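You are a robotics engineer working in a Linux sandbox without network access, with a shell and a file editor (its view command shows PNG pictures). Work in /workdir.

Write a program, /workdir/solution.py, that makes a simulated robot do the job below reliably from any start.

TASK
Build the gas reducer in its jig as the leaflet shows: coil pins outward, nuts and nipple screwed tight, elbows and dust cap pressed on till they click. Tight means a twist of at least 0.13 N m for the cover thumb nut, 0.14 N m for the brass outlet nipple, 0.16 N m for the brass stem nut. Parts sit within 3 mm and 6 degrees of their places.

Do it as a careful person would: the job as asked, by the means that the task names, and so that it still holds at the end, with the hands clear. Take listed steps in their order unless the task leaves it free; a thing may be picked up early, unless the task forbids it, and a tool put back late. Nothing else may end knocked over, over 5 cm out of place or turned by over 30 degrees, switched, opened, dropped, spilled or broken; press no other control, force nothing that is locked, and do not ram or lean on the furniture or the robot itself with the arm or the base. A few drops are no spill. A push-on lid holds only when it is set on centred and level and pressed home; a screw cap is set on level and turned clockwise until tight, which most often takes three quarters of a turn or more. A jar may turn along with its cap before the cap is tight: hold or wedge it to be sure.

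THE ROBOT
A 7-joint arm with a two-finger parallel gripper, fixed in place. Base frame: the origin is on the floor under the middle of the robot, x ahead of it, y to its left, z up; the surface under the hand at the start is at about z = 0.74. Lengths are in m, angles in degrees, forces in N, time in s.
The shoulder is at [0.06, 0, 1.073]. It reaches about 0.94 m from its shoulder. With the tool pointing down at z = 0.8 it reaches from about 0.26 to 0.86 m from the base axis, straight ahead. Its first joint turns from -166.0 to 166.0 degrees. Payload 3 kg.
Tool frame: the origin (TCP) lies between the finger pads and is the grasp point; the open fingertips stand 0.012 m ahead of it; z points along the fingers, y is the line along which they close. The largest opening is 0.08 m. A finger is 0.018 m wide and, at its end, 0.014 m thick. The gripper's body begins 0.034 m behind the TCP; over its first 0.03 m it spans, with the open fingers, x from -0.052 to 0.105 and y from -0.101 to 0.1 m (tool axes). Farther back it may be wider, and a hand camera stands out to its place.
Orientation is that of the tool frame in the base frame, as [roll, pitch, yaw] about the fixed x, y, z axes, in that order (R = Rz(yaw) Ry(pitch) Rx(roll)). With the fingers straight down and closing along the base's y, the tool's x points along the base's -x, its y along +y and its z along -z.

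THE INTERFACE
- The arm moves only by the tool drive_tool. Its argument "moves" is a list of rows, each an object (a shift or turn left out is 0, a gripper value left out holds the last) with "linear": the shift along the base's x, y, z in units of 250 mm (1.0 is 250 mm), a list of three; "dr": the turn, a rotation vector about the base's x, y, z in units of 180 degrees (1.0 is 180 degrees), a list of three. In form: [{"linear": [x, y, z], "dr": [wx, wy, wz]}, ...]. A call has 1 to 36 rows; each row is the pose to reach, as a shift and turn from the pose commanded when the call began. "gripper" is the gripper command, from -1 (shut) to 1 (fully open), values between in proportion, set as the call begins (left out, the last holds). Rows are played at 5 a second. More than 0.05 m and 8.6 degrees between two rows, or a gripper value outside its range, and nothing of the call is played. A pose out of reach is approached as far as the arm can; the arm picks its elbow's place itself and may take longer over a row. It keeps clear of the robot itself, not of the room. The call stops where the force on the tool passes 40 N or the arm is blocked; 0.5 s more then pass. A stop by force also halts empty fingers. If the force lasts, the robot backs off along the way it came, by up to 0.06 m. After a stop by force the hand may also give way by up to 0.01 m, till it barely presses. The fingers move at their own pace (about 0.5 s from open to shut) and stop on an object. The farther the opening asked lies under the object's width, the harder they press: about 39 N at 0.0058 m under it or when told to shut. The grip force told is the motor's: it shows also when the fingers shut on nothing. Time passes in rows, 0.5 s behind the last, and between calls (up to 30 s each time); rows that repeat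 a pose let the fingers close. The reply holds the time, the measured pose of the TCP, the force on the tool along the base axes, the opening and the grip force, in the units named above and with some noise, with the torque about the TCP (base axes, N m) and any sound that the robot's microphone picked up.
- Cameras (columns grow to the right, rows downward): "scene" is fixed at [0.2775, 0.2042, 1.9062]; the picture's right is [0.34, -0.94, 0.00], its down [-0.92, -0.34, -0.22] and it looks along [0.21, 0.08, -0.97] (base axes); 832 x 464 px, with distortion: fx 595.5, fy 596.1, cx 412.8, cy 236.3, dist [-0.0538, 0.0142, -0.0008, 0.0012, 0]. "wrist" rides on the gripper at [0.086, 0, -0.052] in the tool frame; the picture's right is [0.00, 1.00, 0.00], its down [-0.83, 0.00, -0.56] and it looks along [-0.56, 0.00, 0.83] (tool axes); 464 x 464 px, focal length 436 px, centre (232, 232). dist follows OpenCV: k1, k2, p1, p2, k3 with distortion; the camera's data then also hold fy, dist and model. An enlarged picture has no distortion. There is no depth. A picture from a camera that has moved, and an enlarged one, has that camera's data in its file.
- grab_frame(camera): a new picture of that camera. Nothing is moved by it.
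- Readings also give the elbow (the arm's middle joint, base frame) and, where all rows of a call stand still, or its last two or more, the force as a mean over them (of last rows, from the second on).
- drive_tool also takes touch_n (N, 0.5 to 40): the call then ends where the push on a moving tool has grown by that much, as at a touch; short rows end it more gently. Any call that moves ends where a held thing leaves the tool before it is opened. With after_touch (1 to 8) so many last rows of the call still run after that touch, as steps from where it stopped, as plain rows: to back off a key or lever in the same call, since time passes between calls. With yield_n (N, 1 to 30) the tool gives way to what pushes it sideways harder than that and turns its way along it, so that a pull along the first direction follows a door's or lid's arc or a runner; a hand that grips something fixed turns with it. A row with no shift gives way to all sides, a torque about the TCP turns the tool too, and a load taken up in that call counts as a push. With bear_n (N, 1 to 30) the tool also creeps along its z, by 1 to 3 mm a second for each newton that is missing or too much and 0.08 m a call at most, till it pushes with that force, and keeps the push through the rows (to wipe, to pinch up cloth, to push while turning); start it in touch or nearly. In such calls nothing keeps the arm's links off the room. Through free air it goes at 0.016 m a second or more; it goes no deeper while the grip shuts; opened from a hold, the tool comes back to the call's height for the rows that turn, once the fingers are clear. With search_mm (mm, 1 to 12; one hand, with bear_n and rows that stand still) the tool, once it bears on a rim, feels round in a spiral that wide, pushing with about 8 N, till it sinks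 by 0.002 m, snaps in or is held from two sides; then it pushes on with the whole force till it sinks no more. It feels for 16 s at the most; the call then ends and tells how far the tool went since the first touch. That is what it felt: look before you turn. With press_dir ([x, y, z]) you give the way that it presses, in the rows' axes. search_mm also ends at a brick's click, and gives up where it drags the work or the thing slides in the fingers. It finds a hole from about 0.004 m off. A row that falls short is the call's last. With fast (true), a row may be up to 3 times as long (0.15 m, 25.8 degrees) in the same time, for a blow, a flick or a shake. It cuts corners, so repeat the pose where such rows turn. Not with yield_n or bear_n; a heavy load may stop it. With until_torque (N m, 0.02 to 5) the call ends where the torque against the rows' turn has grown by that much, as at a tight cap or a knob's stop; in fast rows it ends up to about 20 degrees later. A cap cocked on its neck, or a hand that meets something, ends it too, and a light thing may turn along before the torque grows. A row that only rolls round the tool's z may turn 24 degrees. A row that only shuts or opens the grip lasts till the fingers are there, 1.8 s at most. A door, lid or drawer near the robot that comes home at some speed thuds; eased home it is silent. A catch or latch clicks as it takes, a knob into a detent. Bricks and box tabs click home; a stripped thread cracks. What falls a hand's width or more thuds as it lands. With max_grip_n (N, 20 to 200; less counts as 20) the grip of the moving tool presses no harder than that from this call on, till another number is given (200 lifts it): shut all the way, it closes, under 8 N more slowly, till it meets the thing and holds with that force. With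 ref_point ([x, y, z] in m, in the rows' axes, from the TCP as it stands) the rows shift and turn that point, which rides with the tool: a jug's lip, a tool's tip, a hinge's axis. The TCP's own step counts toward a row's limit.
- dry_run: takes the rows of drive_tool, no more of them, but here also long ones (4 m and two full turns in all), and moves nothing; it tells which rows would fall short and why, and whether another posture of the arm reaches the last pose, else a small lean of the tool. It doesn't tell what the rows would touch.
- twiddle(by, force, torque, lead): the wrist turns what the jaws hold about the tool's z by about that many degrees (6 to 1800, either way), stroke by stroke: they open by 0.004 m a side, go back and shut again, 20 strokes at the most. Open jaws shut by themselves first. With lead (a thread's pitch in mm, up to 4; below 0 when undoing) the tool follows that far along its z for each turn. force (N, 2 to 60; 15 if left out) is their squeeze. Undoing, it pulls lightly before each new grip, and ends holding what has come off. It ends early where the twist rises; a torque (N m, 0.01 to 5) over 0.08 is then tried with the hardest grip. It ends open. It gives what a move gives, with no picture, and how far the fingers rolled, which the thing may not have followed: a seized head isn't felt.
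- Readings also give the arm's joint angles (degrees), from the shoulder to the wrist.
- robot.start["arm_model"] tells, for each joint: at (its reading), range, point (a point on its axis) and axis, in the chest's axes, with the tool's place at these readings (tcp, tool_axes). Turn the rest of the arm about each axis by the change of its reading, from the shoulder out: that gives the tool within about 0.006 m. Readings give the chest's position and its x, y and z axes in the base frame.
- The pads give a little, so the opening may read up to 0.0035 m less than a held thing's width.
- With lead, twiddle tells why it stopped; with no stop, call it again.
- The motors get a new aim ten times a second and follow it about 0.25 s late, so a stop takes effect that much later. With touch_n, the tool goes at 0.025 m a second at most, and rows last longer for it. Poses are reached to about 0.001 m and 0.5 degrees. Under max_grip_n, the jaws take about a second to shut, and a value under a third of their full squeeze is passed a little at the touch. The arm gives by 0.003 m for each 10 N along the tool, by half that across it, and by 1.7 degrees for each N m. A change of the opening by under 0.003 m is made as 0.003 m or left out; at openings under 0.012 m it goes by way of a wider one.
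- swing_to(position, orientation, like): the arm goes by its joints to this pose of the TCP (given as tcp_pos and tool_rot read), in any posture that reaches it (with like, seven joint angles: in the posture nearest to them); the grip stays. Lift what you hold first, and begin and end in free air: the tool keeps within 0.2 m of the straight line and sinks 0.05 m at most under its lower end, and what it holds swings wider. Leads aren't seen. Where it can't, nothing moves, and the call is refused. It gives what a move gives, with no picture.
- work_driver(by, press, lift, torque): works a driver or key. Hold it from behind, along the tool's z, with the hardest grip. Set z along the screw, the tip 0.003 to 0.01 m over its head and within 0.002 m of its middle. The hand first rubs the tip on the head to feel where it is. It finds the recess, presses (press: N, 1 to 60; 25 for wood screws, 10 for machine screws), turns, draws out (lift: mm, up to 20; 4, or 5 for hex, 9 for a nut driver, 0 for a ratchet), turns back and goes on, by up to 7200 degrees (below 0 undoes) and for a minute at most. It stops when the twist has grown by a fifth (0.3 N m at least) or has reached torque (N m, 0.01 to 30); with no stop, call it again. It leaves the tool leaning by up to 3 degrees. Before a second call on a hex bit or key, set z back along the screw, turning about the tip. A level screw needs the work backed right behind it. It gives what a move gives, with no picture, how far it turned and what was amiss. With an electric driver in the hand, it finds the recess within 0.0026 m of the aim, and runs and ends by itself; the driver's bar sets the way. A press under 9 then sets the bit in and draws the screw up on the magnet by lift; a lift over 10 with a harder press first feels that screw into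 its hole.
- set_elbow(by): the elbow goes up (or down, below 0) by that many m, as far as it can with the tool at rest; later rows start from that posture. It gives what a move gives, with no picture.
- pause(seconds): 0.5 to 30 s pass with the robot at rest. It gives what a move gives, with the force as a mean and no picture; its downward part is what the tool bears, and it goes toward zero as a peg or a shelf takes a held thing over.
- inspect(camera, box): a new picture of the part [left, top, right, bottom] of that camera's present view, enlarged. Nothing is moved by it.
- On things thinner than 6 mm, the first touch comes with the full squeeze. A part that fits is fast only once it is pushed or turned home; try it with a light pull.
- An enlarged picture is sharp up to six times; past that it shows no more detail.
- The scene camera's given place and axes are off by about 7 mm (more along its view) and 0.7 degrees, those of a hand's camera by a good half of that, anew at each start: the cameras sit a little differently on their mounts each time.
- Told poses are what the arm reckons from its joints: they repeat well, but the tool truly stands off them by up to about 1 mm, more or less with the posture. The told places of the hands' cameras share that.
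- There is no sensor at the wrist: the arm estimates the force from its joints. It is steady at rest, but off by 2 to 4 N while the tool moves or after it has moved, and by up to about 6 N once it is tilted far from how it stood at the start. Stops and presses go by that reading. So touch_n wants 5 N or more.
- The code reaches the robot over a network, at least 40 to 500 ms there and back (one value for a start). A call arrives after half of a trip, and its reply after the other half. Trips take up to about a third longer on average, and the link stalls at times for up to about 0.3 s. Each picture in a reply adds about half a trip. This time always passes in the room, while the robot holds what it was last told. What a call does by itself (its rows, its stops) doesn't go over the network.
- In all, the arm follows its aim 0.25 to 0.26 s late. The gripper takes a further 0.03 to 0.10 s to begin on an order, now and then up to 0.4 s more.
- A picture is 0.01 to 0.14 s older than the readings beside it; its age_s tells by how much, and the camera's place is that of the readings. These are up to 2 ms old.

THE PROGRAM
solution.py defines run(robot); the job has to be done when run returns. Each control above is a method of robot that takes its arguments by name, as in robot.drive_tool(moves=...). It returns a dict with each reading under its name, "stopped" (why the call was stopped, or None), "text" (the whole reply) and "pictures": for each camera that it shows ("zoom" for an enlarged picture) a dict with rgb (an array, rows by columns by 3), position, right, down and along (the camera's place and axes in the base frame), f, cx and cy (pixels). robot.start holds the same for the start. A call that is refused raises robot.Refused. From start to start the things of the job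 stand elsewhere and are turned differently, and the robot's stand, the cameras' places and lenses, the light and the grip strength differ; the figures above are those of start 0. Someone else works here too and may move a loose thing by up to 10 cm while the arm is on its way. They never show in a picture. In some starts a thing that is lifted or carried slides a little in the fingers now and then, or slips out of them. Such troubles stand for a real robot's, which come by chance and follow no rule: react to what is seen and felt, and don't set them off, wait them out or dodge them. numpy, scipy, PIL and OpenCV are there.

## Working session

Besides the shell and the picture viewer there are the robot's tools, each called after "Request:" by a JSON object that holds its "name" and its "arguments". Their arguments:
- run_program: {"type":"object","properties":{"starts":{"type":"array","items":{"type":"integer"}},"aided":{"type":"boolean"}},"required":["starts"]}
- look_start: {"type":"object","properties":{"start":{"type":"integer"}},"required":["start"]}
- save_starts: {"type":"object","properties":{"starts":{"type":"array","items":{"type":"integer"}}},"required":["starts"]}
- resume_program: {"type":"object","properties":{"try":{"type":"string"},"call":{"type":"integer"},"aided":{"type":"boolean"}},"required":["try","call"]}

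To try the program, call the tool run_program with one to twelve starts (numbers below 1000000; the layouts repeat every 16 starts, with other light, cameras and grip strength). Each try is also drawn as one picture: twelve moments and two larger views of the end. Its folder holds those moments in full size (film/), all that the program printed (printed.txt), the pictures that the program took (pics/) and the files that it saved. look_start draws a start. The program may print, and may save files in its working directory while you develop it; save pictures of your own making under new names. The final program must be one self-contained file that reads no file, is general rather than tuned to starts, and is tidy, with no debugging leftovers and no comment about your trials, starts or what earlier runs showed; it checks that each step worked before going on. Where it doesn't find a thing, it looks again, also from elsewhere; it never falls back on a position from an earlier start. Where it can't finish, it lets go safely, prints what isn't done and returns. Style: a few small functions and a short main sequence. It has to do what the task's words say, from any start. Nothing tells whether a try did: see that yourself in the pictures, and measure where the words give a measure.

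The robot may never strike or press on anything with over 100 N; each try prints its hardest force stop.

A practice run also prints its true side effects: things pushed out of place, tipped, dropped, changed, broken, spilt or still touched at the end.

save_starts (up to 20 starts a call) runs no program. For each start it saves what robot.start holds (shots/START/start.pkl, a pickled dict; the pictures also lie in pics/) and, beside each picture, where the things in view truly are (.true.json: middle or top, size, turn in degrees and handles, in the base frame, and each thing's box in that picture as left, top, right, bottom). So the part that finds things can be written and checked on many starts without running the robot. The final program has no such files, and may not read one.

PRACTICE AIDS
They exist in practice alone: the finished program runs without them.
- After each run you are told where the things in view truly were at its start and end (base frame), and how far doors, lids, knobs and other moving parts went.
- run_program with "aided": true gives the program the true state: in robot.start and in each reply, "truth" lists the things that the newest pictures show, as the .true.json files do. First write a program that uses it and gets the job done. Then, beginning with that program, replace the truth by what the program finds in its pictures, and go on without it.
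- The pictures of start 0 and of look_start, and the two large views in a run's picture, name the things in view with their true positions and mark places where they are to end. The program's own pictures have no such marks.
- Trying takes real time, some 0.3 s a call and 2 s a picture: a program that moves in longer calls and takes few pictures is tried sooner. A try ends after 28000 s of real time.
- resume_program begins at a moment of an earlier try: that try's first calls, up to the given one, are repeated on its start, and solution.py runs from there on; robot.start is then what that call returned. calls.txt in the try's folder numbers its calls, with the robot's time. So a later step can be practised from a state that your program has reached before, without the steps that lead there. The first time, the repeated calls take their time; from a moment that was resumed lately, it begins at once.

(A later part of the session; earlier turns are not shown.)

```bash
cd /workdir && cat src/g_seeing.py src/h_work.py
```

```text
# ---------------------------------------------------------------- finding things

CELL = 4
CHART = (600, 600)
SPOTS = [polar(radius, bearing) for radius, step in ((390, 32), (690, 21)) for bearing in range(-130, 140, step)]
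OTHER_SPOTS = [polar(radius, bearing) for radius, step in ((300, 30), (540, 20), (840, 16)) for bearing in range(-120, 130, step)]


def chart_cells(points):
    """Where points lie on a chart, which is a coarse map of the bench."""
    return tuple(np.moveaxis(np.clip((points[..., :2] + 1200) // CELL, 0, 599).astype(int), -1, 0))


def chart_point(cell):
    return np.append((np.array(cell) + 0.5) * CELL - 1200, 0)


def overview(point):
    """A tool pose, high over everything, from which the camera looks down on a point of the bench."""
    out, radii = (point - SHOULDER)[:2], (250, 390, 660, 890)
    place = polar(np.interp(norm(out), radii, (330, 420, 580, 640)), heading(out), 1060)
    return shift(*place) @ downward(heading(out), np.interp(norm(out), radii, (35, 30, 15, 5)))


def patches(mask, least):
    """The connected patches of a mask that have at least so many pixels, the largest first."""
    _, labels, stats, _ = cv2.connectedComponentsWithStats(mask.astype(np.uint8))
    return [labels == i for i in np.argsort(-stats[:, 4]) if i and stats[i, 4] >= least]


def best_rectangle(bare, length, width, open_side=False):
    """The pose of the rectangle on a chart that is least bare inside and most bare around; its +y side may be open."""
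    found, (x, y) = [], (np.indices((131, 131)) - 65) * CELL
    for yaw in range(0, 360 if open_side else 180, 2):
        u, v, _ = np.moveaxis(apply(turn(z=-yaw), np.stack([x, y, 0 * x], -1)), -1, 0)
        beyond = np.maximum(abs(u) - length / 2, abs(v) - width / 2)
        inside, rim = (beyond < 0) & (beyond > -25), (beyond >= 0) & (beyond < 12) & ((v < 0) | (not open_side))
        score = cv2.filter2D(np.float32(bare), -1, rim / rim.sum() - inside / inside.sum())
        found.append((score.max(), yaw, chart_point(np.unravel_index(score.argmax(), CHART))))
    _, yaw, middle = max(found, key=lambda triple: triple[0])
    return shift(*middle) @ turn(z=yaw)


def overlay(view, patch, thing, reach):
    """Slides a thing level to where it best fills a patch of the picture; returns how well, and the thing there."""
    scale = view.scale(thing.middle())
    mask = view.cover(apply(thing.pose, thing.part.shape.skin(round(min(0.9 / scale, 1.2), 1) + 0.1)))
    padded = np.pad(np.float32(patch), span := int(reach * scale) + 1)
    inside, around = (cv2.matchTemplate(padded, np.float32(m), cv2.TM_CCORR) for m in (mask, grown(mask, 5 * scale) & ~mask))
    score = inside / (mask.sum() + around + 1)
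    step = np.array(cv2.minMaxLoc(score)[3]) - span
    moved = view.on_level(view.project(thing.middle()) + step, thing.middle()[2]) - thing.middle()
    return float(score.max()), Thing(thing.part, shift(*moved) @ thing.pose)


def guesses(view, patch, green, level):
    """Things that would make about this patch in the picture, each with how well it fills it, the best first."""
    pixel, radius = cv2.minEnclosingCircle(np.float32(view.grid[patch]))
    radius /= view.scale(view.on_level(pixel, level))
    found = []
    for part in PARTS:
        tinted = norm(view.tint[patch] - green - part.colour, axis=1) < 0.1 + 0.25 * norm(part.colour)
        for rest in part.rests if tinted.mean() > 0.25 and 0.45 < part.radius / radius < 1.9 else ():
            at = view.on_level(pixel, level + apply(rest, part.middle)[2])
            period = part.period if abs(rest[2, 2]) > 0.99 else 360
            for sector in range(0, period, 90):
                yaws = range(sector, min(period, sector + 90), 6 if part.radius > 25 else 15)
                things = [Thing(part, shift(*at[:2], level) @ turn(z=yaw) @ rest) for yaw in yaws]
                found.append(max((overlay(view, patch, thing, 0.6 * radius) for thing in things), key=lambda pair: pair[0]))
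    return sorted(found, key=lambda pair: -pair[0])


def settle(view, thing, reach, others):
    """Fits a thing that rests within reach of its pose to the picture; returns it with the share of edges that match."""
    part, centre = thing.part, shift(*thing.middle())
    poses = [centre @ turn(z=a) @ inv(centre) @ thing.pose for a in (0, -5, 5)]
    if part.coiled:
        poses = [thing.pose @ turn(z=a) for a in range(0, 360, 20)]
    found = scan(view.coarser(160), part.shape, poses, part.middle, reach, others)
    pose = found[0][1] if found else thing.pose
    return Thing(part, *measure(view, part.shape, pose, shift(*apply(pose, part.middle)), (1, 1, 0.02, 0.01, 0.01, 4), others))


class Bench:
    """What is known about the bench: its top, the fixtures, the parts, and other things that are in the way."""

    def __init__(self, arm):
        self.arm, self.level, self.green = arm, 740.0, np.array([-0.25, -0.16])
        self.bare, self.clutter = np.zeros(CHART, bool), np.ones(CHART, bool)
        self.fixtures, self.things = {}, []

    def top(self):
        """The chart of the whole top: the hull of what was seen bare."""
        chart, cells = np.zeros(CHART, np.uint8), cv2.findNonZero(np.uint8(grown(grown(self.bare, -3), 3)))
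        return (chart if cells is None else cv2.fillConvexPoly(chart, cv2.convexHull(cells), 1)) > 0

    def shapes(self, without=None):
        return join([shape.at(pose) for shape, pose in self.fixtures.items()]
                    + [thing.shape() for thing in self.things if thing is not without])

    def hiding(self, without=None):
        return self.shapes(without) + fingers(self.arm.gap).at(self.arm.pose)

    def relief(self, without=None):
        ground = np.kron(np.float32(self.level + 40 * (self.clutter & grown(self.top(), -1))), np.ones((CELL, CELL), np.float32))
        return Relief(ground).plus(self.shapes(without).skin(1.2))

    def travel(self, goal, load=NOTHING, relief=None, gap=None):
        self.arm.go(*route(self.arm, goal, relief or self.relief(), load), gap=gap)

    def busy(self, view):
        """The pixels that do not have the top's colour."""
        return norm(view.tint - self.green, axis=2) > 0.15

    def strange(self, view):
        """The pixels on the top that show something other than the top itself and the known things."""
        ground = view.on_level(view.grid, self.level)
        scale = view.scale(view.on_level(view.centre, self.level))
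        known = view.cover(self.shapes().skin(1.2), 2.5 * scale + 1) | view.cover(LEAFLET.at(self.fixtures[LEAFLET]).skin(1.2), 10 * scale)
        return self.busy(view) & grown(self.top(), -2)[chart_cells(ground)] & ~known

    def chart(self, view):
        greenish = view.tint[(view.tint < (-0.1, -0.02)).all(2)]
        if len(greenish) > 30000:
            self.green = np.median(greenish, axis=0)
        self.bare[chart_cells(view.on_level(view.grid[grown(~self.busy(view), -2)], self.level))] = True
        return view

    def sweep(self, spots):
        """Goes over those spots that lie on or near the top, always to the nearest, and yields a picture of each."""
        spots = [(spot, overview(spot)) for spot in spots]
        while True:
            near = grown(self.top(), 20)
            choice = [i for i, (spot, _) in enumerate(spots) if near[chart_cells(spot)] or not near.any()]
            if not choice:
                return
            self.travel(spots.pop(min(choice, key=lambda i: norm((spots[i][1] - self.arm.pose)[:3, 3])))[1], gap=80)
            yield self.chart(self.arm.view())

    def locate(self, shape, outline, turns, views):
        """The pose of a fixture whose base plate has about this outline on the chart."""
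        plate = shape.solids[0][0]
        middle = (plate.low + plate.high) / 2
        view = min(views, key=lambda v: norm(v.project(raised(outline, self.level)[:3, 3]) - v.centre))
        poses = [raised(outline, self.level) @ turn(z=a + b) @ shift(*-middle[:2]) for a in turns for b in (-3, 0, 3)]
        pose = scan(view, shape, poses, middle, 15)[0][1]
        return measure(view, shape, pose, pose, (2, 2, 0.05, 0.01, 0.01, 2))[0]

    def calibrate(self):
        """Fits the jig's pose and the camera's true place on the hand to pictures of the jig from all sides."""
        arm, jig, views = self.arm, self.fixtures[JIG], []
        for yaw, pitch in ((0, 30), (-75, 0), (45, 0), (165, 0)):
            tool = downward(azimuth(jig) + yaw, pitch)
            self.travel(shift(*apply(jig, (0, -20, 40)) - apply(tool @ arm.mount, (0, -25, 270))) @ tool)
            views.append(arm.view())
        sights = [(v, JIG, lambda x, v=v: inv(v.told @ nudge(x[6:])) @ jig @ nudge(x)) for v in views]
        x, match = fit(sights, (5, 5, 5, 0.2, 0.2, 2, 3, 3, 4, 0.4, 0.4, 0.4), (5, 4, 3, 2, 1.4, 1, 0.6, 0.4, 0.3))
        if match < 0.3:
            raise Trouble('the jig does not look as it should')
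        self.fixtures[JIG], arm.correction = jig @ nudge(x), nudge(x[6:])
        self.level = self.fixtures[JIG][2, 3]

    def recognise(self, centre, radius):
        """The part that lies about this point, from an enlarged picture; None if nothing there is one."""
        view = self.arm.view(centre, radius + 9)
        small, others = view.coarser(112), self.hiding().around(centre, radius + 150)
        strange = self.strange(small)
        patch = strange & (norm(small.grid - small.project(centre), axis=2) < (radius + 3) * small.scale(centre))
        found = guesses(small, patch, self.green, self.level) if patch.sum() > 20 else []
        things = [settle(view, guess, 4, others) for fill, guess in found[:7] if fill > max(0.35, found[0][0] - 0.3)]
        for thing in things:
            thing.match *= overlay(small, strange, thing, 0)[0] ** 0.5
        best = max((thing for thing in things if thing.match > 0.2), key=lambda thing: thing.match, default=None)
        if best and best.part is GASKET and best.pose[2, 3] > self.level + 6:
            poses = [raised(best.pose, -12) @ turn(z=a) for a in range(0, 180, 3)]
            self.fixtures[GASKET_REST] = scan(small, GASKET_REST, poses, np.zeros(3), 8)[0][1]
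        return best

    def take_stock(self, view):
        """Forgets the things that have gone from this picture, makes out the new ones, and charts what else is there."""
        open_view = ~view.cover(fingers(self.arm.gap).at(self.arm.pose).skin(0.3), 4)
        whole, bare = grown(np.pad(open_view, 1), -4)[1:-1, 1:-1], open_view & ~grown(self.busy(view), 3)
        self.things = [thing for thing in self.things if thing.fitted or not
                       (bare & (mask := view.cover(thing.points()))).sum() > 0.4 * mask.sum() + 20]
        strange, tried = self.strange(view) & open_view, np.zeros_like(bare)
        while found := patches(grown(strange & ~tried, 1), 90):
            pixel, radius = cv2.minEnclosingCircle(np.float32(view.grid[found[0]]))
            centre, before = view.on_level(pixel, self.level + 8), (strange & found[0]).sum()
            radius /= view.scale(centre)
            if 6 < radius < 110 and whole[found[0]].all() and (thing := self.recognise(centre, radius)):
                self.things.append(thing)
                strange &= self.strange(view)
            if (strange & found[0]).sum() > 0.8 * before:
                tried |= found[0]
        cells = chart_cells(view.on_level(view.grid, self.level))
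        for mask in [open_view] + patches(strange, 90):
            self.clutter[cells[0][mask], cells[1][mask]] = mask is not open_view

    def loose(self, part):
        return [thing for thing in self.things if thing.part is part and not thing.fitted]

    def search(self, found, near=()):
        """Looks over these places, then over all that is in doubt, then from other places, till `found` holds."""
        def doubtful():
            middles = [chart_point(np.argwhere(patch).mean(0)) for patch in patches(self.clutter & grown(self.top(), -2), 8)]
            return [point for point in middles if norm((point - SHOULDER)[:2]) < 920]

        for spots in (lambda: near, doubtful, lambda: SPOTS, doubtful, lambda: OTHER_SPOTS):
            views = self.sweep(spots())
            while not found() and (view := next(views, None)):
                self.take_stock(view)
        return found()

    def survey(self):
        """Finds the fixtures, learns how the camera sits, and takes stock of the parts."""
        self.chart(self.arm.view())
        views = list(self.sweep(SPOTS))
        for _ in range(2):
            self.fixtures[LEAFLET] = raised(best_rectangle(self.bare, 426, 100, True), self.level) @ shift(y=-52)
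            if JIG not in self.fixtures:
                self.fixtures[JIG] = self.locate(JIG, best_rectangle(self.bare, 249, 221), (0, 90, 180, 270), views)
                self.calibrate()
                self.bare[:] = False
                views = [self.chart(View(view.picture, self.arm.correction)) for view in views]
        self.fixtures[RACK] = self.locate(RACK, best_rectangle(self.bare, 220, 110), (0, 180), views)
        self.things += [Thing(part, self.fixtures[RACK] @ peg) for part, peg in PEGS.items()]
        for view in self.sweep(SPOTS):
            self.take_stock(view)


# ---------------------------------------------------------------- handling parts

@dataclass
class Step:
    """A part and its place in the jig. The fingers bring it to `stop` over that place, or to `slack` over it at the least."""
    part: Part
    place: np.ndarray
    stop: float = 0.0
    slack: float = 2.5
    press: float = 0.0
    twist: float = 0.0
    pitch: float = 1.0


def free_spots(bench, relief, count=2):
    """Places in easy reach that have the most room around them."""
    free = grown(bench.top(), -5) & (relief.heights[::CELL, ::CELL] < bench.level + 1)
    distance = norm(np.moveaxis(np.indices(CHART), 0, -1) * CELL - 1200 - SHOULDER[:2], axis=2)
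    room = np.minimum(CELL * cv2.distanceTransform(np.uint8(free), cv2.DIST_L2, 3), 130) - np.maximum(abs(distance - 540) - 110, 0)
    for _ in range(count):
        cell = np.unravel_index((room - abs(distance - 540) / 20).argmax(), CHART)
        cv2.circle(room, cell[::-1], 25, -999, -1)
        yield shift(*chart_point(cell)[:2], bench.level)


def plan(bench, thing, goal, lean):
    """The next carry for a thing, and whether it ends at the goal rather than at a place to take it from anew."""
    part, relief, rack = thing.part, bench.relief(thing), bench.fixtures[RACK]

    def turned(places, rests):
        return [pose for place in places for yaw in range(0, 360, 15) for rest in rests
                if relief.clearance(pose := place @ turn(z=yaw) @ rest, part.points) > -13]

    def first(ways):
        return next((way for way in itertools.islice(ways, 8) if bench.arm.reaches([way.tool, way.end()])), None)

    def leading(ways, count, targets, lean):
        """Those of the first ways after which one of these targets can be reached, the easiest pair first."""
        pairs = [(way, next(carries(Thing(part, way.target), targets, relief, lean), None)) for way in itertools.islice(ways, count)]
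        return [way for _, way in sorted((way.effort + after.effort, way) for way, after in pairs if after)]

    if way := first(carries(thing, part.variants(goal), relief, lean)):
        return way, True
    spots, upright = list(free_spots(bench, relief)), thing.pose[2, 2] > 0.9
    stands = turned([rack @ hole for hole in part.holes], [np.eye(4)])
    if upright and part is not ELBOW or not part.holes:
        stands = turned(spots if upright else spots + [rack @ flat for flat in RACK_FLATS], part.rests[:1])
    way = first(leading(carries(thing, stands, relief, 56), 8, part.variants(goal), lean))
    if not way or way.effort > 16:
        way = first(leading(carries(thing, turned(spots, part.rests[1:]), relief, 56), 48, stands, 56)) or way
    if not way:
        raise Trouble(f'the hand cannot get at the {part.name}')
    return way, False


def hover(bench, tool, part):
    """Brings the open hand to where the camera sees the part that the tool would hold at this pose."""
    relief, pose = bench.relief(), tool @ shift(z=-30 - part.radius)
    bench.travel(raised(pose, max(0, 10 - relief.clearance(pose, hand_points(80)))), relief=relief, gap=80)


def pick(bench, thing, way):
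    """Looks closely at a thing and takes it; returns its pose in the fingers."""
    arm, part = bench.arm, thing.part
    hover(bench, way.tool, part)
    seen = settle(arm.view(thing.middle(), part.radius + 10), thing, 6, bench.hiding(thing).around(thing.middle(), 200))
    if seen.match < 0.22:
        raise Trouble(f'the {part.name} is not where it was')
    thing.pose = seen.pose
    tool = part.like(thing.pose, way.tool @ way.held) @ inv(way.held)
    arm.go(raised(tool, max(part.radius, 20)), gap=opening(way.width), rest=0)
    if arm.feel(tool) > 2:
        raise Trouble(f'the fingers met something on the way to the {part.name}')
    held = inv(arm.pose) @ thing.pose
    arm.grip(0)
    if not -5 < arm.gap - way.width < 2:
        raise Trouble(f'the fingers missed the {part.name}')
    return held


def in_fingers(arm, part, held):
    """How a part lies in the fingers now, from a close picture."""
    pose, others = arm.pose @ held, fingers(arm.gap).at(arm.pose)
    view = arm.view(apply(pose, part.middle), part.radius + 8)
    poses = [arm.pose @ shift(z=sunk) @ turn(y=tipped) @ held for sunk in (0, 3, 6) for tipped in (0, -7, 7)]
    found = scan(view.coarser(200), part.shape, poses, part.middle, 3, others)
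    fits = [measure(view, part.shape, start, arm.pose, (1, 1, 0.5, 1, 2, 1), others) for start in [pose] + [p for _, p in found[:2]]]
    pose, match = max(fits, key=lambda pair: pair[1] + 0.03 * (pair is fits[0]))
    if match < 0.2:
        raise Trouble(f'the {part.name} does not lie in the fingers as it should')
    return inv(arm.pose) @ pose


def bring(bench, thing, held, way, slack):
    """Carries the held thing over its target and lowers it till it touches, or is there; returns its pose in the fingers."""
    arm, part, relief = bench.arm, thing.part, bench.relief(thing)
    body = np.vstack([part.points * (k, k, 1) for k in (1, 0.6, 0.1)])
    above = 7 - relief.clearance(way.target, body)
    bench.travel(raised(way.end(), above), apply(held, body), relief)
    held = in_fingers(arm, part, held)
    tool = part.like(way.target, arm.pose @ held) @ inv(held)
    arm.go(raised(tool, above - 4))
    arm.feel(raised(tool, -1.5), stride=3)
    if (arm.pose - tool)[2, 3] > slack:
        arm.drive([arm.aim] * 3, bear_n=8, search_mm=3, press_dir=[0, 0, -1])
        arm.feel(raised(arm.pose, -1.5 - (arm.pose - tool)[2, 3]), stride=3)
    thing.pose = arm.pose @ held
    if (arm.pose - tool)[2, 3] > slack:
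        raise Trouble(f'the {part.name} does not go in')
    return held


def let_go(bench, thing, width):
    """Opens the fingers, lifts them clear and looks where the thing is; returns that pose and the share of edges that match."""
    arm, part = bench.arm, thing.part
    arm.grip(opening(width))
    tool = arm.aim
    arm.go(raised(tool, part.radius + 10), rest=0)
    hover(bench, tool, part)
    view = arm.view(thing.middle(), part.radius + 8)
    return measure(view, part.shape, thing.pose, shift(*thing.middle()), (1.5, 1.5, 1.5, 3, 3, 3), bench.hiding(thing).around(thing.middle(), 200))


def press_home(arm, step):
    if 'snap' not in arm.drive([arm.aim] * 12, bear_n=step.press)['text']:
        print('no click')


def screw_tight(arm, step):
    for _ in range(6):
        reply = arm.read(arm.robot.twiddle(by=1800, force=15, torque=step.twist, lead=step.pitch))
        if 'tight' in reply['text'] or 'twist' in reply['text']:
            return


def fit_part(bench, step):
    part, goal = step.part, bench.fixtures[JIG] @ step.place
    for _ in range(4):
        if not bench.search(lambda: bench.loose(part)):
            raise Trouble(f'no {part.name} is to be found')
        thing = max(bench.loose(part), key=lambda thing: thing.match)
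        way, final = plan(bench, thing, raised(goal, step.stop), 3 if step.press or step.twist else 25)
        held = pick(bench, thing, way)
        held = bring(bench, thing, held, way, step.slack - step.stop if final else 3)
        if final:
            if step.press:
                press_home(bench.arm, step)
            if step.twist:
                screw_tight(bench.arm, step)
            thing.pose, thing.fitted = part.like(goal, thing.pose), True
        pose, match = let_go(bench, thing, way.width)
        print('  RESULT', part.name, final, (pose - thing.pose)[:3, 3], turn_of(pose @ inv(thing.pose)), round(match, 2))
        bench.arm.relax()
        if final:
            return


STEPS = [Step(NARROW_SPRING, shift(30, 0, 24)), Step(SEAT, shift(-32, 0, 24.8)), Step(LEVER, shift(z=42)),
         Step(GASKET, shift(z=56), 4.5, 12), Step(DIAPHRAGM, shift(z=57.5)), Step(WIDE_SPRING, shift(z=60.4)),
         Step(COVER, shift(z=59.2)), *(Step(THUMB_NUT, shift(x, y, 62.5), 6.5, 9, twist=0.2) for x, y in STUDS),
         Step(STRAINER, shift(94, 0, 24), 12, 20), Step(COPPER_WASHER, shift(0, -98, 46), 3, 6),
         Step(CAP, shift(94, 0, 42.2), press=25), Step(NIPPLE, shift(0, -98, 36.4), 8, 12, twist=0.22),
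         *(Step(ELBOW, shift(x, -98, 34) @ turn(z=-90), 2, 9, press=25) for x in (-46, 46)),
         Step(COIL, shift(-102, 0, 46)), Step(STEEL_WASHER, shift(-102, 0, 85), 3, 6),
         Step(STEM_NUT, shift(-102, 0, 86.8), 6, 9, twist=0.25)]
```

```bash
cd /workdir && cat dev/hooks.py dev/t4.py dev/plan.py dev/tools.py dev/rec.py; ls runs/016_start1 | head -30
```

```text
# ======== dev hooks
import pickle, time
np.set_printoptions(precision=2, suppress=True, linewidth=200)
_n=[0]; PICS=[]; LOUD=[True]
def _overlay(view,shape,pose,im,col):
    seen=inv(view.pose)@pose
    p,t=view.visible(shape,seen)
    if len(p):
      for u in view.pixels(apply(seen,p)): cv2.circle(im,tuple(np.round(u*8).astype(int)),8,col,-1,cv2.LINE_AA,3)
def _shot(view,shape,pose,others,text):
    _n[0]+=1
    im=np.clip(view.rgb[...,::-1]*1.3,0,255).astype(np.uint8)
    if shape is not None: _overlay(view,shape+others.plain().at(inv(pose)),pose,im,(0,255,255))
    cv2.putText(im,text,(3,456),0,.6,(255,255,255),2); cv2.imwrite(f'm{_n[0]:03d}.jpg',im); return f'm{_n[0]}'
_measure=measure
def measure(view,shape,pose,frame,spread,others=Shape()):
    out,m=_measure(view,shape,pose,frame,spread,others)
    if LOUD[0]:
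        D=inv(frame)@out@inv(pose)@frame
        print('  ',_shot(view,shape,out,others,f'{m:.2f}'),'d',D[:3,3],turn_of(D),'match',round(m,2))
    return out,m
_recognise=Bench.recognise; RECS=[]
def _rec(self,centre,radius):
    LOUD[0]=False; t0=time.process_time(); before=list(self.things)
    t=_recognise(self,centre,radius); LOUD[0]=True
    v=View(PICS[-1],self.arm.correction)
    RECS.append(dict(pic=PICS[-1],centre=centre,radius=radius,things=[(x.part.name,x.pose) for x in before],pose=self.arm.pose,gap=self.arm.gap,green=self.green,top=np.packbits(self.bare),got=t and (t.part.name,t.pose,t.match)))
    m=_shot(v,t and t.part.shape,t and t.pose,Shape(),f'{t.part.name} {t.match:.2f}' if t else 'none')
    print(' rec',m,np.round(centre[:2]),round(radius),t and (t.part.name,round(t.match,2),'tilt',round(angle(t.pose[:3,2],(0,0,1)))),round(time.process_time()-t0,1))
    return t
Bench.recognise=_rec
_fit=fit
def fit(sights,spread,*a):
    x,m=_fit(sights,spread,*a)
    if len(spread)==12: print('calib',x,m); pickle.dump([s[0].picture for s in sights],open('calib.pkl','wb'))
    return x,m
class Spy:
    def __init__(s,r): s.r=r; s.start=r.start; s.Refused=r.Refused; s.n=0; s.t=0
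    def __getattr__(s,name):
        def call(**k):
            r=getattr(s.r,name)(**k); s.n+=1
            if name in('inspect','grab_frame'): PICS[:]=PICS[-60:]+list(r['pictures'].values())
            elif name=='dry_run':
                if 'every row is in reach' not in r['text']: print('    dry',r['text'][:300].replace('\n',' | '))
            else:
                s.t=r['time']
                extra=[l for l in r['text'].split('\n') if l.split(':')[0] not in('time','tcp_pos','tool_rot','contact_force','wrist_torque','finger_gap','gripper_force','joint angles','elbow',"joints allow a turn about the tool's z of",'chest position','chest axes','mean force')]
                extra=list(dict.fromkeys(extra)); o={a:(round(float(b),2) if isinstance(b,float) else b) for a,b in k.items() if a!='moves'}
                if extra or (o and o!={'gripper':1.0}) or VERBOSE: print(f'    #{s.n}',name[:5],o,'t',r['time'],np.array(r['tcp_pos'])*1000,'F',r['contact_force'],'gap',round(r['finger_gap']*1000,1),r['gripper_force'],'j',np.round(r['joint angles']).astype(int),' | '.join(e.replace('the force on the tool changed by as much as was asked; the commanded pose now lies on the row\'s line, as far along as the tool got','TOUCH')[:260] for e in extra))
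            return r
        return call
VERBOSE=False
def state(b):
    return dict(fix={n:b.fixtures.get(s) for n,s in (('JIG',JIG),('RACK',RACK),('LEAFLET',LEAFLET),('GASKET_REST',GASKET_REST))},things=[(t.part.name,t.pose,t.match,t.fitted) for t in b.things],corr=b.arm.correction,mount=b.arm.mount,level=b.level,green=b.green,bare=b.bare,clutter=b.clutter,pose=b.arm.pose,joints=b.arm.joints)
def quiet(f):
    def run(robot):
        import sys,io,traceback
        out=sys.stdout; log=open('log.txt','w',buffering=1); sys.stdout=log; t0=time.time(); robot=Spy(robot)
        try: f(robot)
        except Exception: traceback.print_exc(file=log); print(traceback.format_exc()[-300:],file=out)
        finally: print('END real',round(time.time()-t0),'cpu',round(time.process_time()),'robot',robot.t); sys.stdout=out; log.close()
    return run
_plan=plan
def plan(bench,thing,goal,lean):
    t0=time.process_time(); way,final=_plan(bench,thing,goal,lean)
    print('== plan',thing.part.name,final,'t',bench.arm.robot.t,'at',thing.middle(),'tilt',round(angle(thing.pose[:3,2],(0,0,1))),'tool',leaning(way.tool),'->',way.target[:3,3],leaning(way.end()),'held',way.held[:3,3],'w',way.width,'e %.1f cpu %.1f'%(way.effort,time.process_time()-t0))
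    return way,final
_bring=bring
def bring(bench,thing,held,way,slack):
    try: return _bring(bench,thing,held,way,slack)
    finally: print('  placed off',(thing.pose-way.target)[:3,3],'jig z',round(thing.pose[2,3]-bench.level,1))
def surveyed(robot):
    b=Bench(Arm(robot)); keep=[]
    _c=b.chart
    def chart(v): keep.append(v.picture); return _c(v)
    b.chart=chart
    try:
        b.survey(); b.search(lambda: all(len(b.loose(p))>=sum(s.part is p for s in STEPS) for p in PARTS))
    finally: pickle.dump(dict(state=state(b),recs=RECS,views=keep),open('survey.pkl','wb'))
    print(sorted((t.part.name,round(t.match,2)) for t in b.things),robot.t)
    return b
@quiet
def run(robot):
    x=round(robot.start['tcp_pos'][0],2)
    seq={0.31:(12,14,15),0.49:(0,1,2,3,4,5,6,7),0.18:(17,18,19,11),0.22:(11,13,15,16)}[x]
    b=surveyed(robot)
    for i in seq:
        try: fit_part(b,STEPS[i])
        except Trouble as e:
            print('TROUBLE',e); b.arm.grip(min(b.arm.gap+8,80)); b.arm.go(raised(b.arm.aim,60))
# plan all steps offline on surveyed states: plan.py run_dir...
import sys,pickle,time; sys.path.insert(0,'/workdir/dev')
from tools import *
np.set_printoptions(precision=0,suppress=True,linewidth=200)
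V='-v' in sys.argv
for path in [a for a in sys.argv[1:] if a!='-v']:
    d=pickle.load(open(path+'/survey.pkl','rb')); b=load_bench(d['state']); out=[]; T=time.time()
    b.things=[t for t in b.things if t.match>.25]
    for step in STEPS:
        part,goal=step.part,b.fixtures[JIG]@step.place; txt=''
        for k in range(4):
            if not b.loose(part): txt+=' MISSING'; break
            thing=max(b.loose(part),key=lambda t:t.match); t0=time.time()
            try: way,final=plan(b,thing,raised(goal,step.stop),3 if step.press or step.twist else 25)
            except Trouble as e: txt+=f' FAIL r={norm((thing.middle()-SHOULDER)[:2]):.0f} tilt {angle(thing.pose[:3,2],(0,0,1)):.0f}'; thing.pose,thing.fitted=goal,True; break
            there=way.target@inv(way.held)
            if V: print(part.name,final,'r',round(norm((thing.middle()-SHOULDER)[:2])),'twist',round(wrap(twist(way.tool))),round(wrap(twist(there))),'pitch',leaning(way.tool)[1:],leaning(there)[1:],'held',way.held[:3,3],'w',way.width,'strain %.1f %.1f'%(strain(way.tool),strain(there)),'e %.1f t %.1f'%(way.effort,time.time()-t0))
            thing.pose=way.target
            if final: thing.pose,thing.fitted=goal,True; txt+=' g%d'%leaning(there)[1] if abs(leaning(there)[1])>3 else ''; break
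            txt+=' s%d/%d e%d'%(leaning(way.tool)[1],leaning(there)[1],way.effort)
        else: txt+=' LOOP'
        if txt: out.append(part.name+txt)
    print(path,round(time.time()-T),'s:','; '.join(out))
import sys,pickle; sys.path.insert(0,'/workdir/dev')
from lib import *
from sheet import sheet
def mosaic_view(path,n=4,corr=np.eye(4)):
    d=pickle.load(open(path,'rb')); t=d['tiles']; c=dict(t[n+1]); c['cx']=c['cy']=232*n
    c['rgb']=np.vstack([np.hstack([t[j*n+i]['rgb'] for i in range(n)]) for j in range(n)]); return View(c,corr)
def overlay(view,shape,seen,s=1,gain=1.3,im=None,col=(0,255,255)):
    if im is None:
        im=np.clip(view.rgb[...,::-1]*gain,0,255).astype(np.uint8); im=cv2.resize(im,None,fx=s,fy=s,interpolation=cv2.INTER_CUBIC)
    p,t=view.visible(shape,seen)
    if len(p):
      for u in view.pixels(apply(seen,p)): cv2.circle(im,tuple(np.round(((u+.5)*s-.5)*8).astype(int)),9,col,-1,cv2.LINE_AA,3)
    return im
def dimfit(views,make,D,seen,spread,widths,free=None,sig=1.0,x0=None):
    """make(D)->shape (or list per view); seen(i,x)->pose in camera."""
    keys=[k for k in D if free is None or k in free]; D0=dict(D); n=len(spread)
    x=np.zeros(n+len(keys)); 
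    if x0 is not None: x[:n]=x0
    prior=np.diag(1/np.square(list(spread)+[sig]*len(keys)))
    cur=lambda x:{**D0,**{k:D0[k]+x[n+j] for j,k in enumerate(keys)}}
    for width in widths:
        terms=[]; shapes=[make(cur(x+d)) for d in 1e-3*np.eye(len(x))[n:]]; shape=make(cur(x))
        for i,v in enumerate(views):
            S=seen(i,x[:n]); eye=inv(S)[:3,3]; P,T=shape.edges(eye)
            m=edge_marks(v,shape,S,2.5*width)
            if not m: continue
            pts,pix,nor,off,w,sc=m
            keep=v.shows(v.pixels(apply(S,P))); keep[keep]=~shape.hides(P[keep],eye)
            mv=[v.pixels(apply(seen(i,x[:n]+d),pts))-pix for d in 1e-3*np.eye(n)]
            for sh in shapes:
                Q=sh.edges(eye)[0]
                mv.append(v.pixels(apply(S,Q[keep]))-pix if len(Q)==len(P) else 0*pix)
            terms.append((np.einsum('kni,ni->nk',mv,nor)/1e-3,off,w,max(.7,width*sc)))
        step=np.zeros(len(x))
        for _ in range(8):
            A,b,M=prior.copy(),-prior@x,[]
            for J,off,w,bl in terms:
                pull=w*np.exp(-.5*((off-(J@step)[:,None])/bl)**2); M.append(pull.max(1).mean())
                pull/=(pull.sum(1,keepdims=True)+.15)*(2*bl)**2
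                A+=J.T@(J*pull.sum(1,keepdims=True)); b+=J.T@(pull*off).sum(1)
            step=np.linalg.solve(A,b)
        x=x+step
    print('match',np.round(M,2),'x',np.round(x[:n],2))
    sd=np.sqrt(np.diag(np.linalg.inv(A)))[n:]
    print(', '.join(f'{k}={v:.2f}'+('?' if k in keys and sd[keys.index(k)]>.1 else '') for k,v in cur(x).items()))
    return x[:n],cur(x)
class FakeArm:
    gap=80
def load_bench(S,arm=None):
    if arm is None:
        arm=Arm.__new__(Arm); arm.pose=arm.aim=S['pose']; arm.joints=S['joints']; arm.gap=80; arm.mount=S['mount']; arm.reaches=lambda s:True
    arm.correction=S['corr']; b=Bench(arm); b.level,b.green,b.bare,b.clutter=S['level'],S['green'],S['bare'],S['clutter']
    b.fixtures={globals()[n]:p for n,p in S['fix'].items() if p is not None}
    b.things=[Thing(next(p for p in PARTS if p.name==n),*r) for n,*r in S['things']]
    return b
# replay recognitions offline: rec.py run_dir...
import sys,pickle,time; sys.path.insert(0,'/workdir/dev')
from tools import *
import lib
for path in sys.argv[1:]:
    d=pickle.load(open(path+'/survey.pkl','rb')); b=load_bench(d['state']); out=[]
    for n,r in enumerate(d['recs']):
        b.things=[Thing(next(p for p in PARTS if p.name==k),p) for k,p in r['things']]; b.arm.pose=r['pose']; b.green=r['green']
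        b.arm.view=lambda c,rad:View(r['pic'],b.arm.correction)
        log=[]; _s=lib.settle
        def st(*a): t=_s(*a); log.append((t,t.match)); return t
        lib.settle=st; t0=time.time(); t=b.recognise(r['centre'],r['radius']); lib.settle=_s
        log.sort(key=lambda p:-p[0].match)
        print(n,round(r['radius']),round(time.time()-t0,1),' | '.join(f"{x.part.name} {angle(x.pose[:3,2],(0,0,1)):.0f} {x.match:.2f} ({m:.2f})" for x,m in log[:3]))
calib.pkl
calls.txt
film
film.png
log.txt
m001.jpg
m002.jpg
m003.jpg
m004.jpg
m005.jpg
m006.jpg
m007.jpg
m008.jpg
m009.jpg
m010.jpg
m011.jpg
m012.jpg
m013.jpg
m014.jpg
m015.jpg
m016.jpg
m017.jpg
m018.jpg
m019.jpg
m020.jpg
m021.jpg
m022.jpg
m023.jpg
m024.jpg
m025.jpg
```

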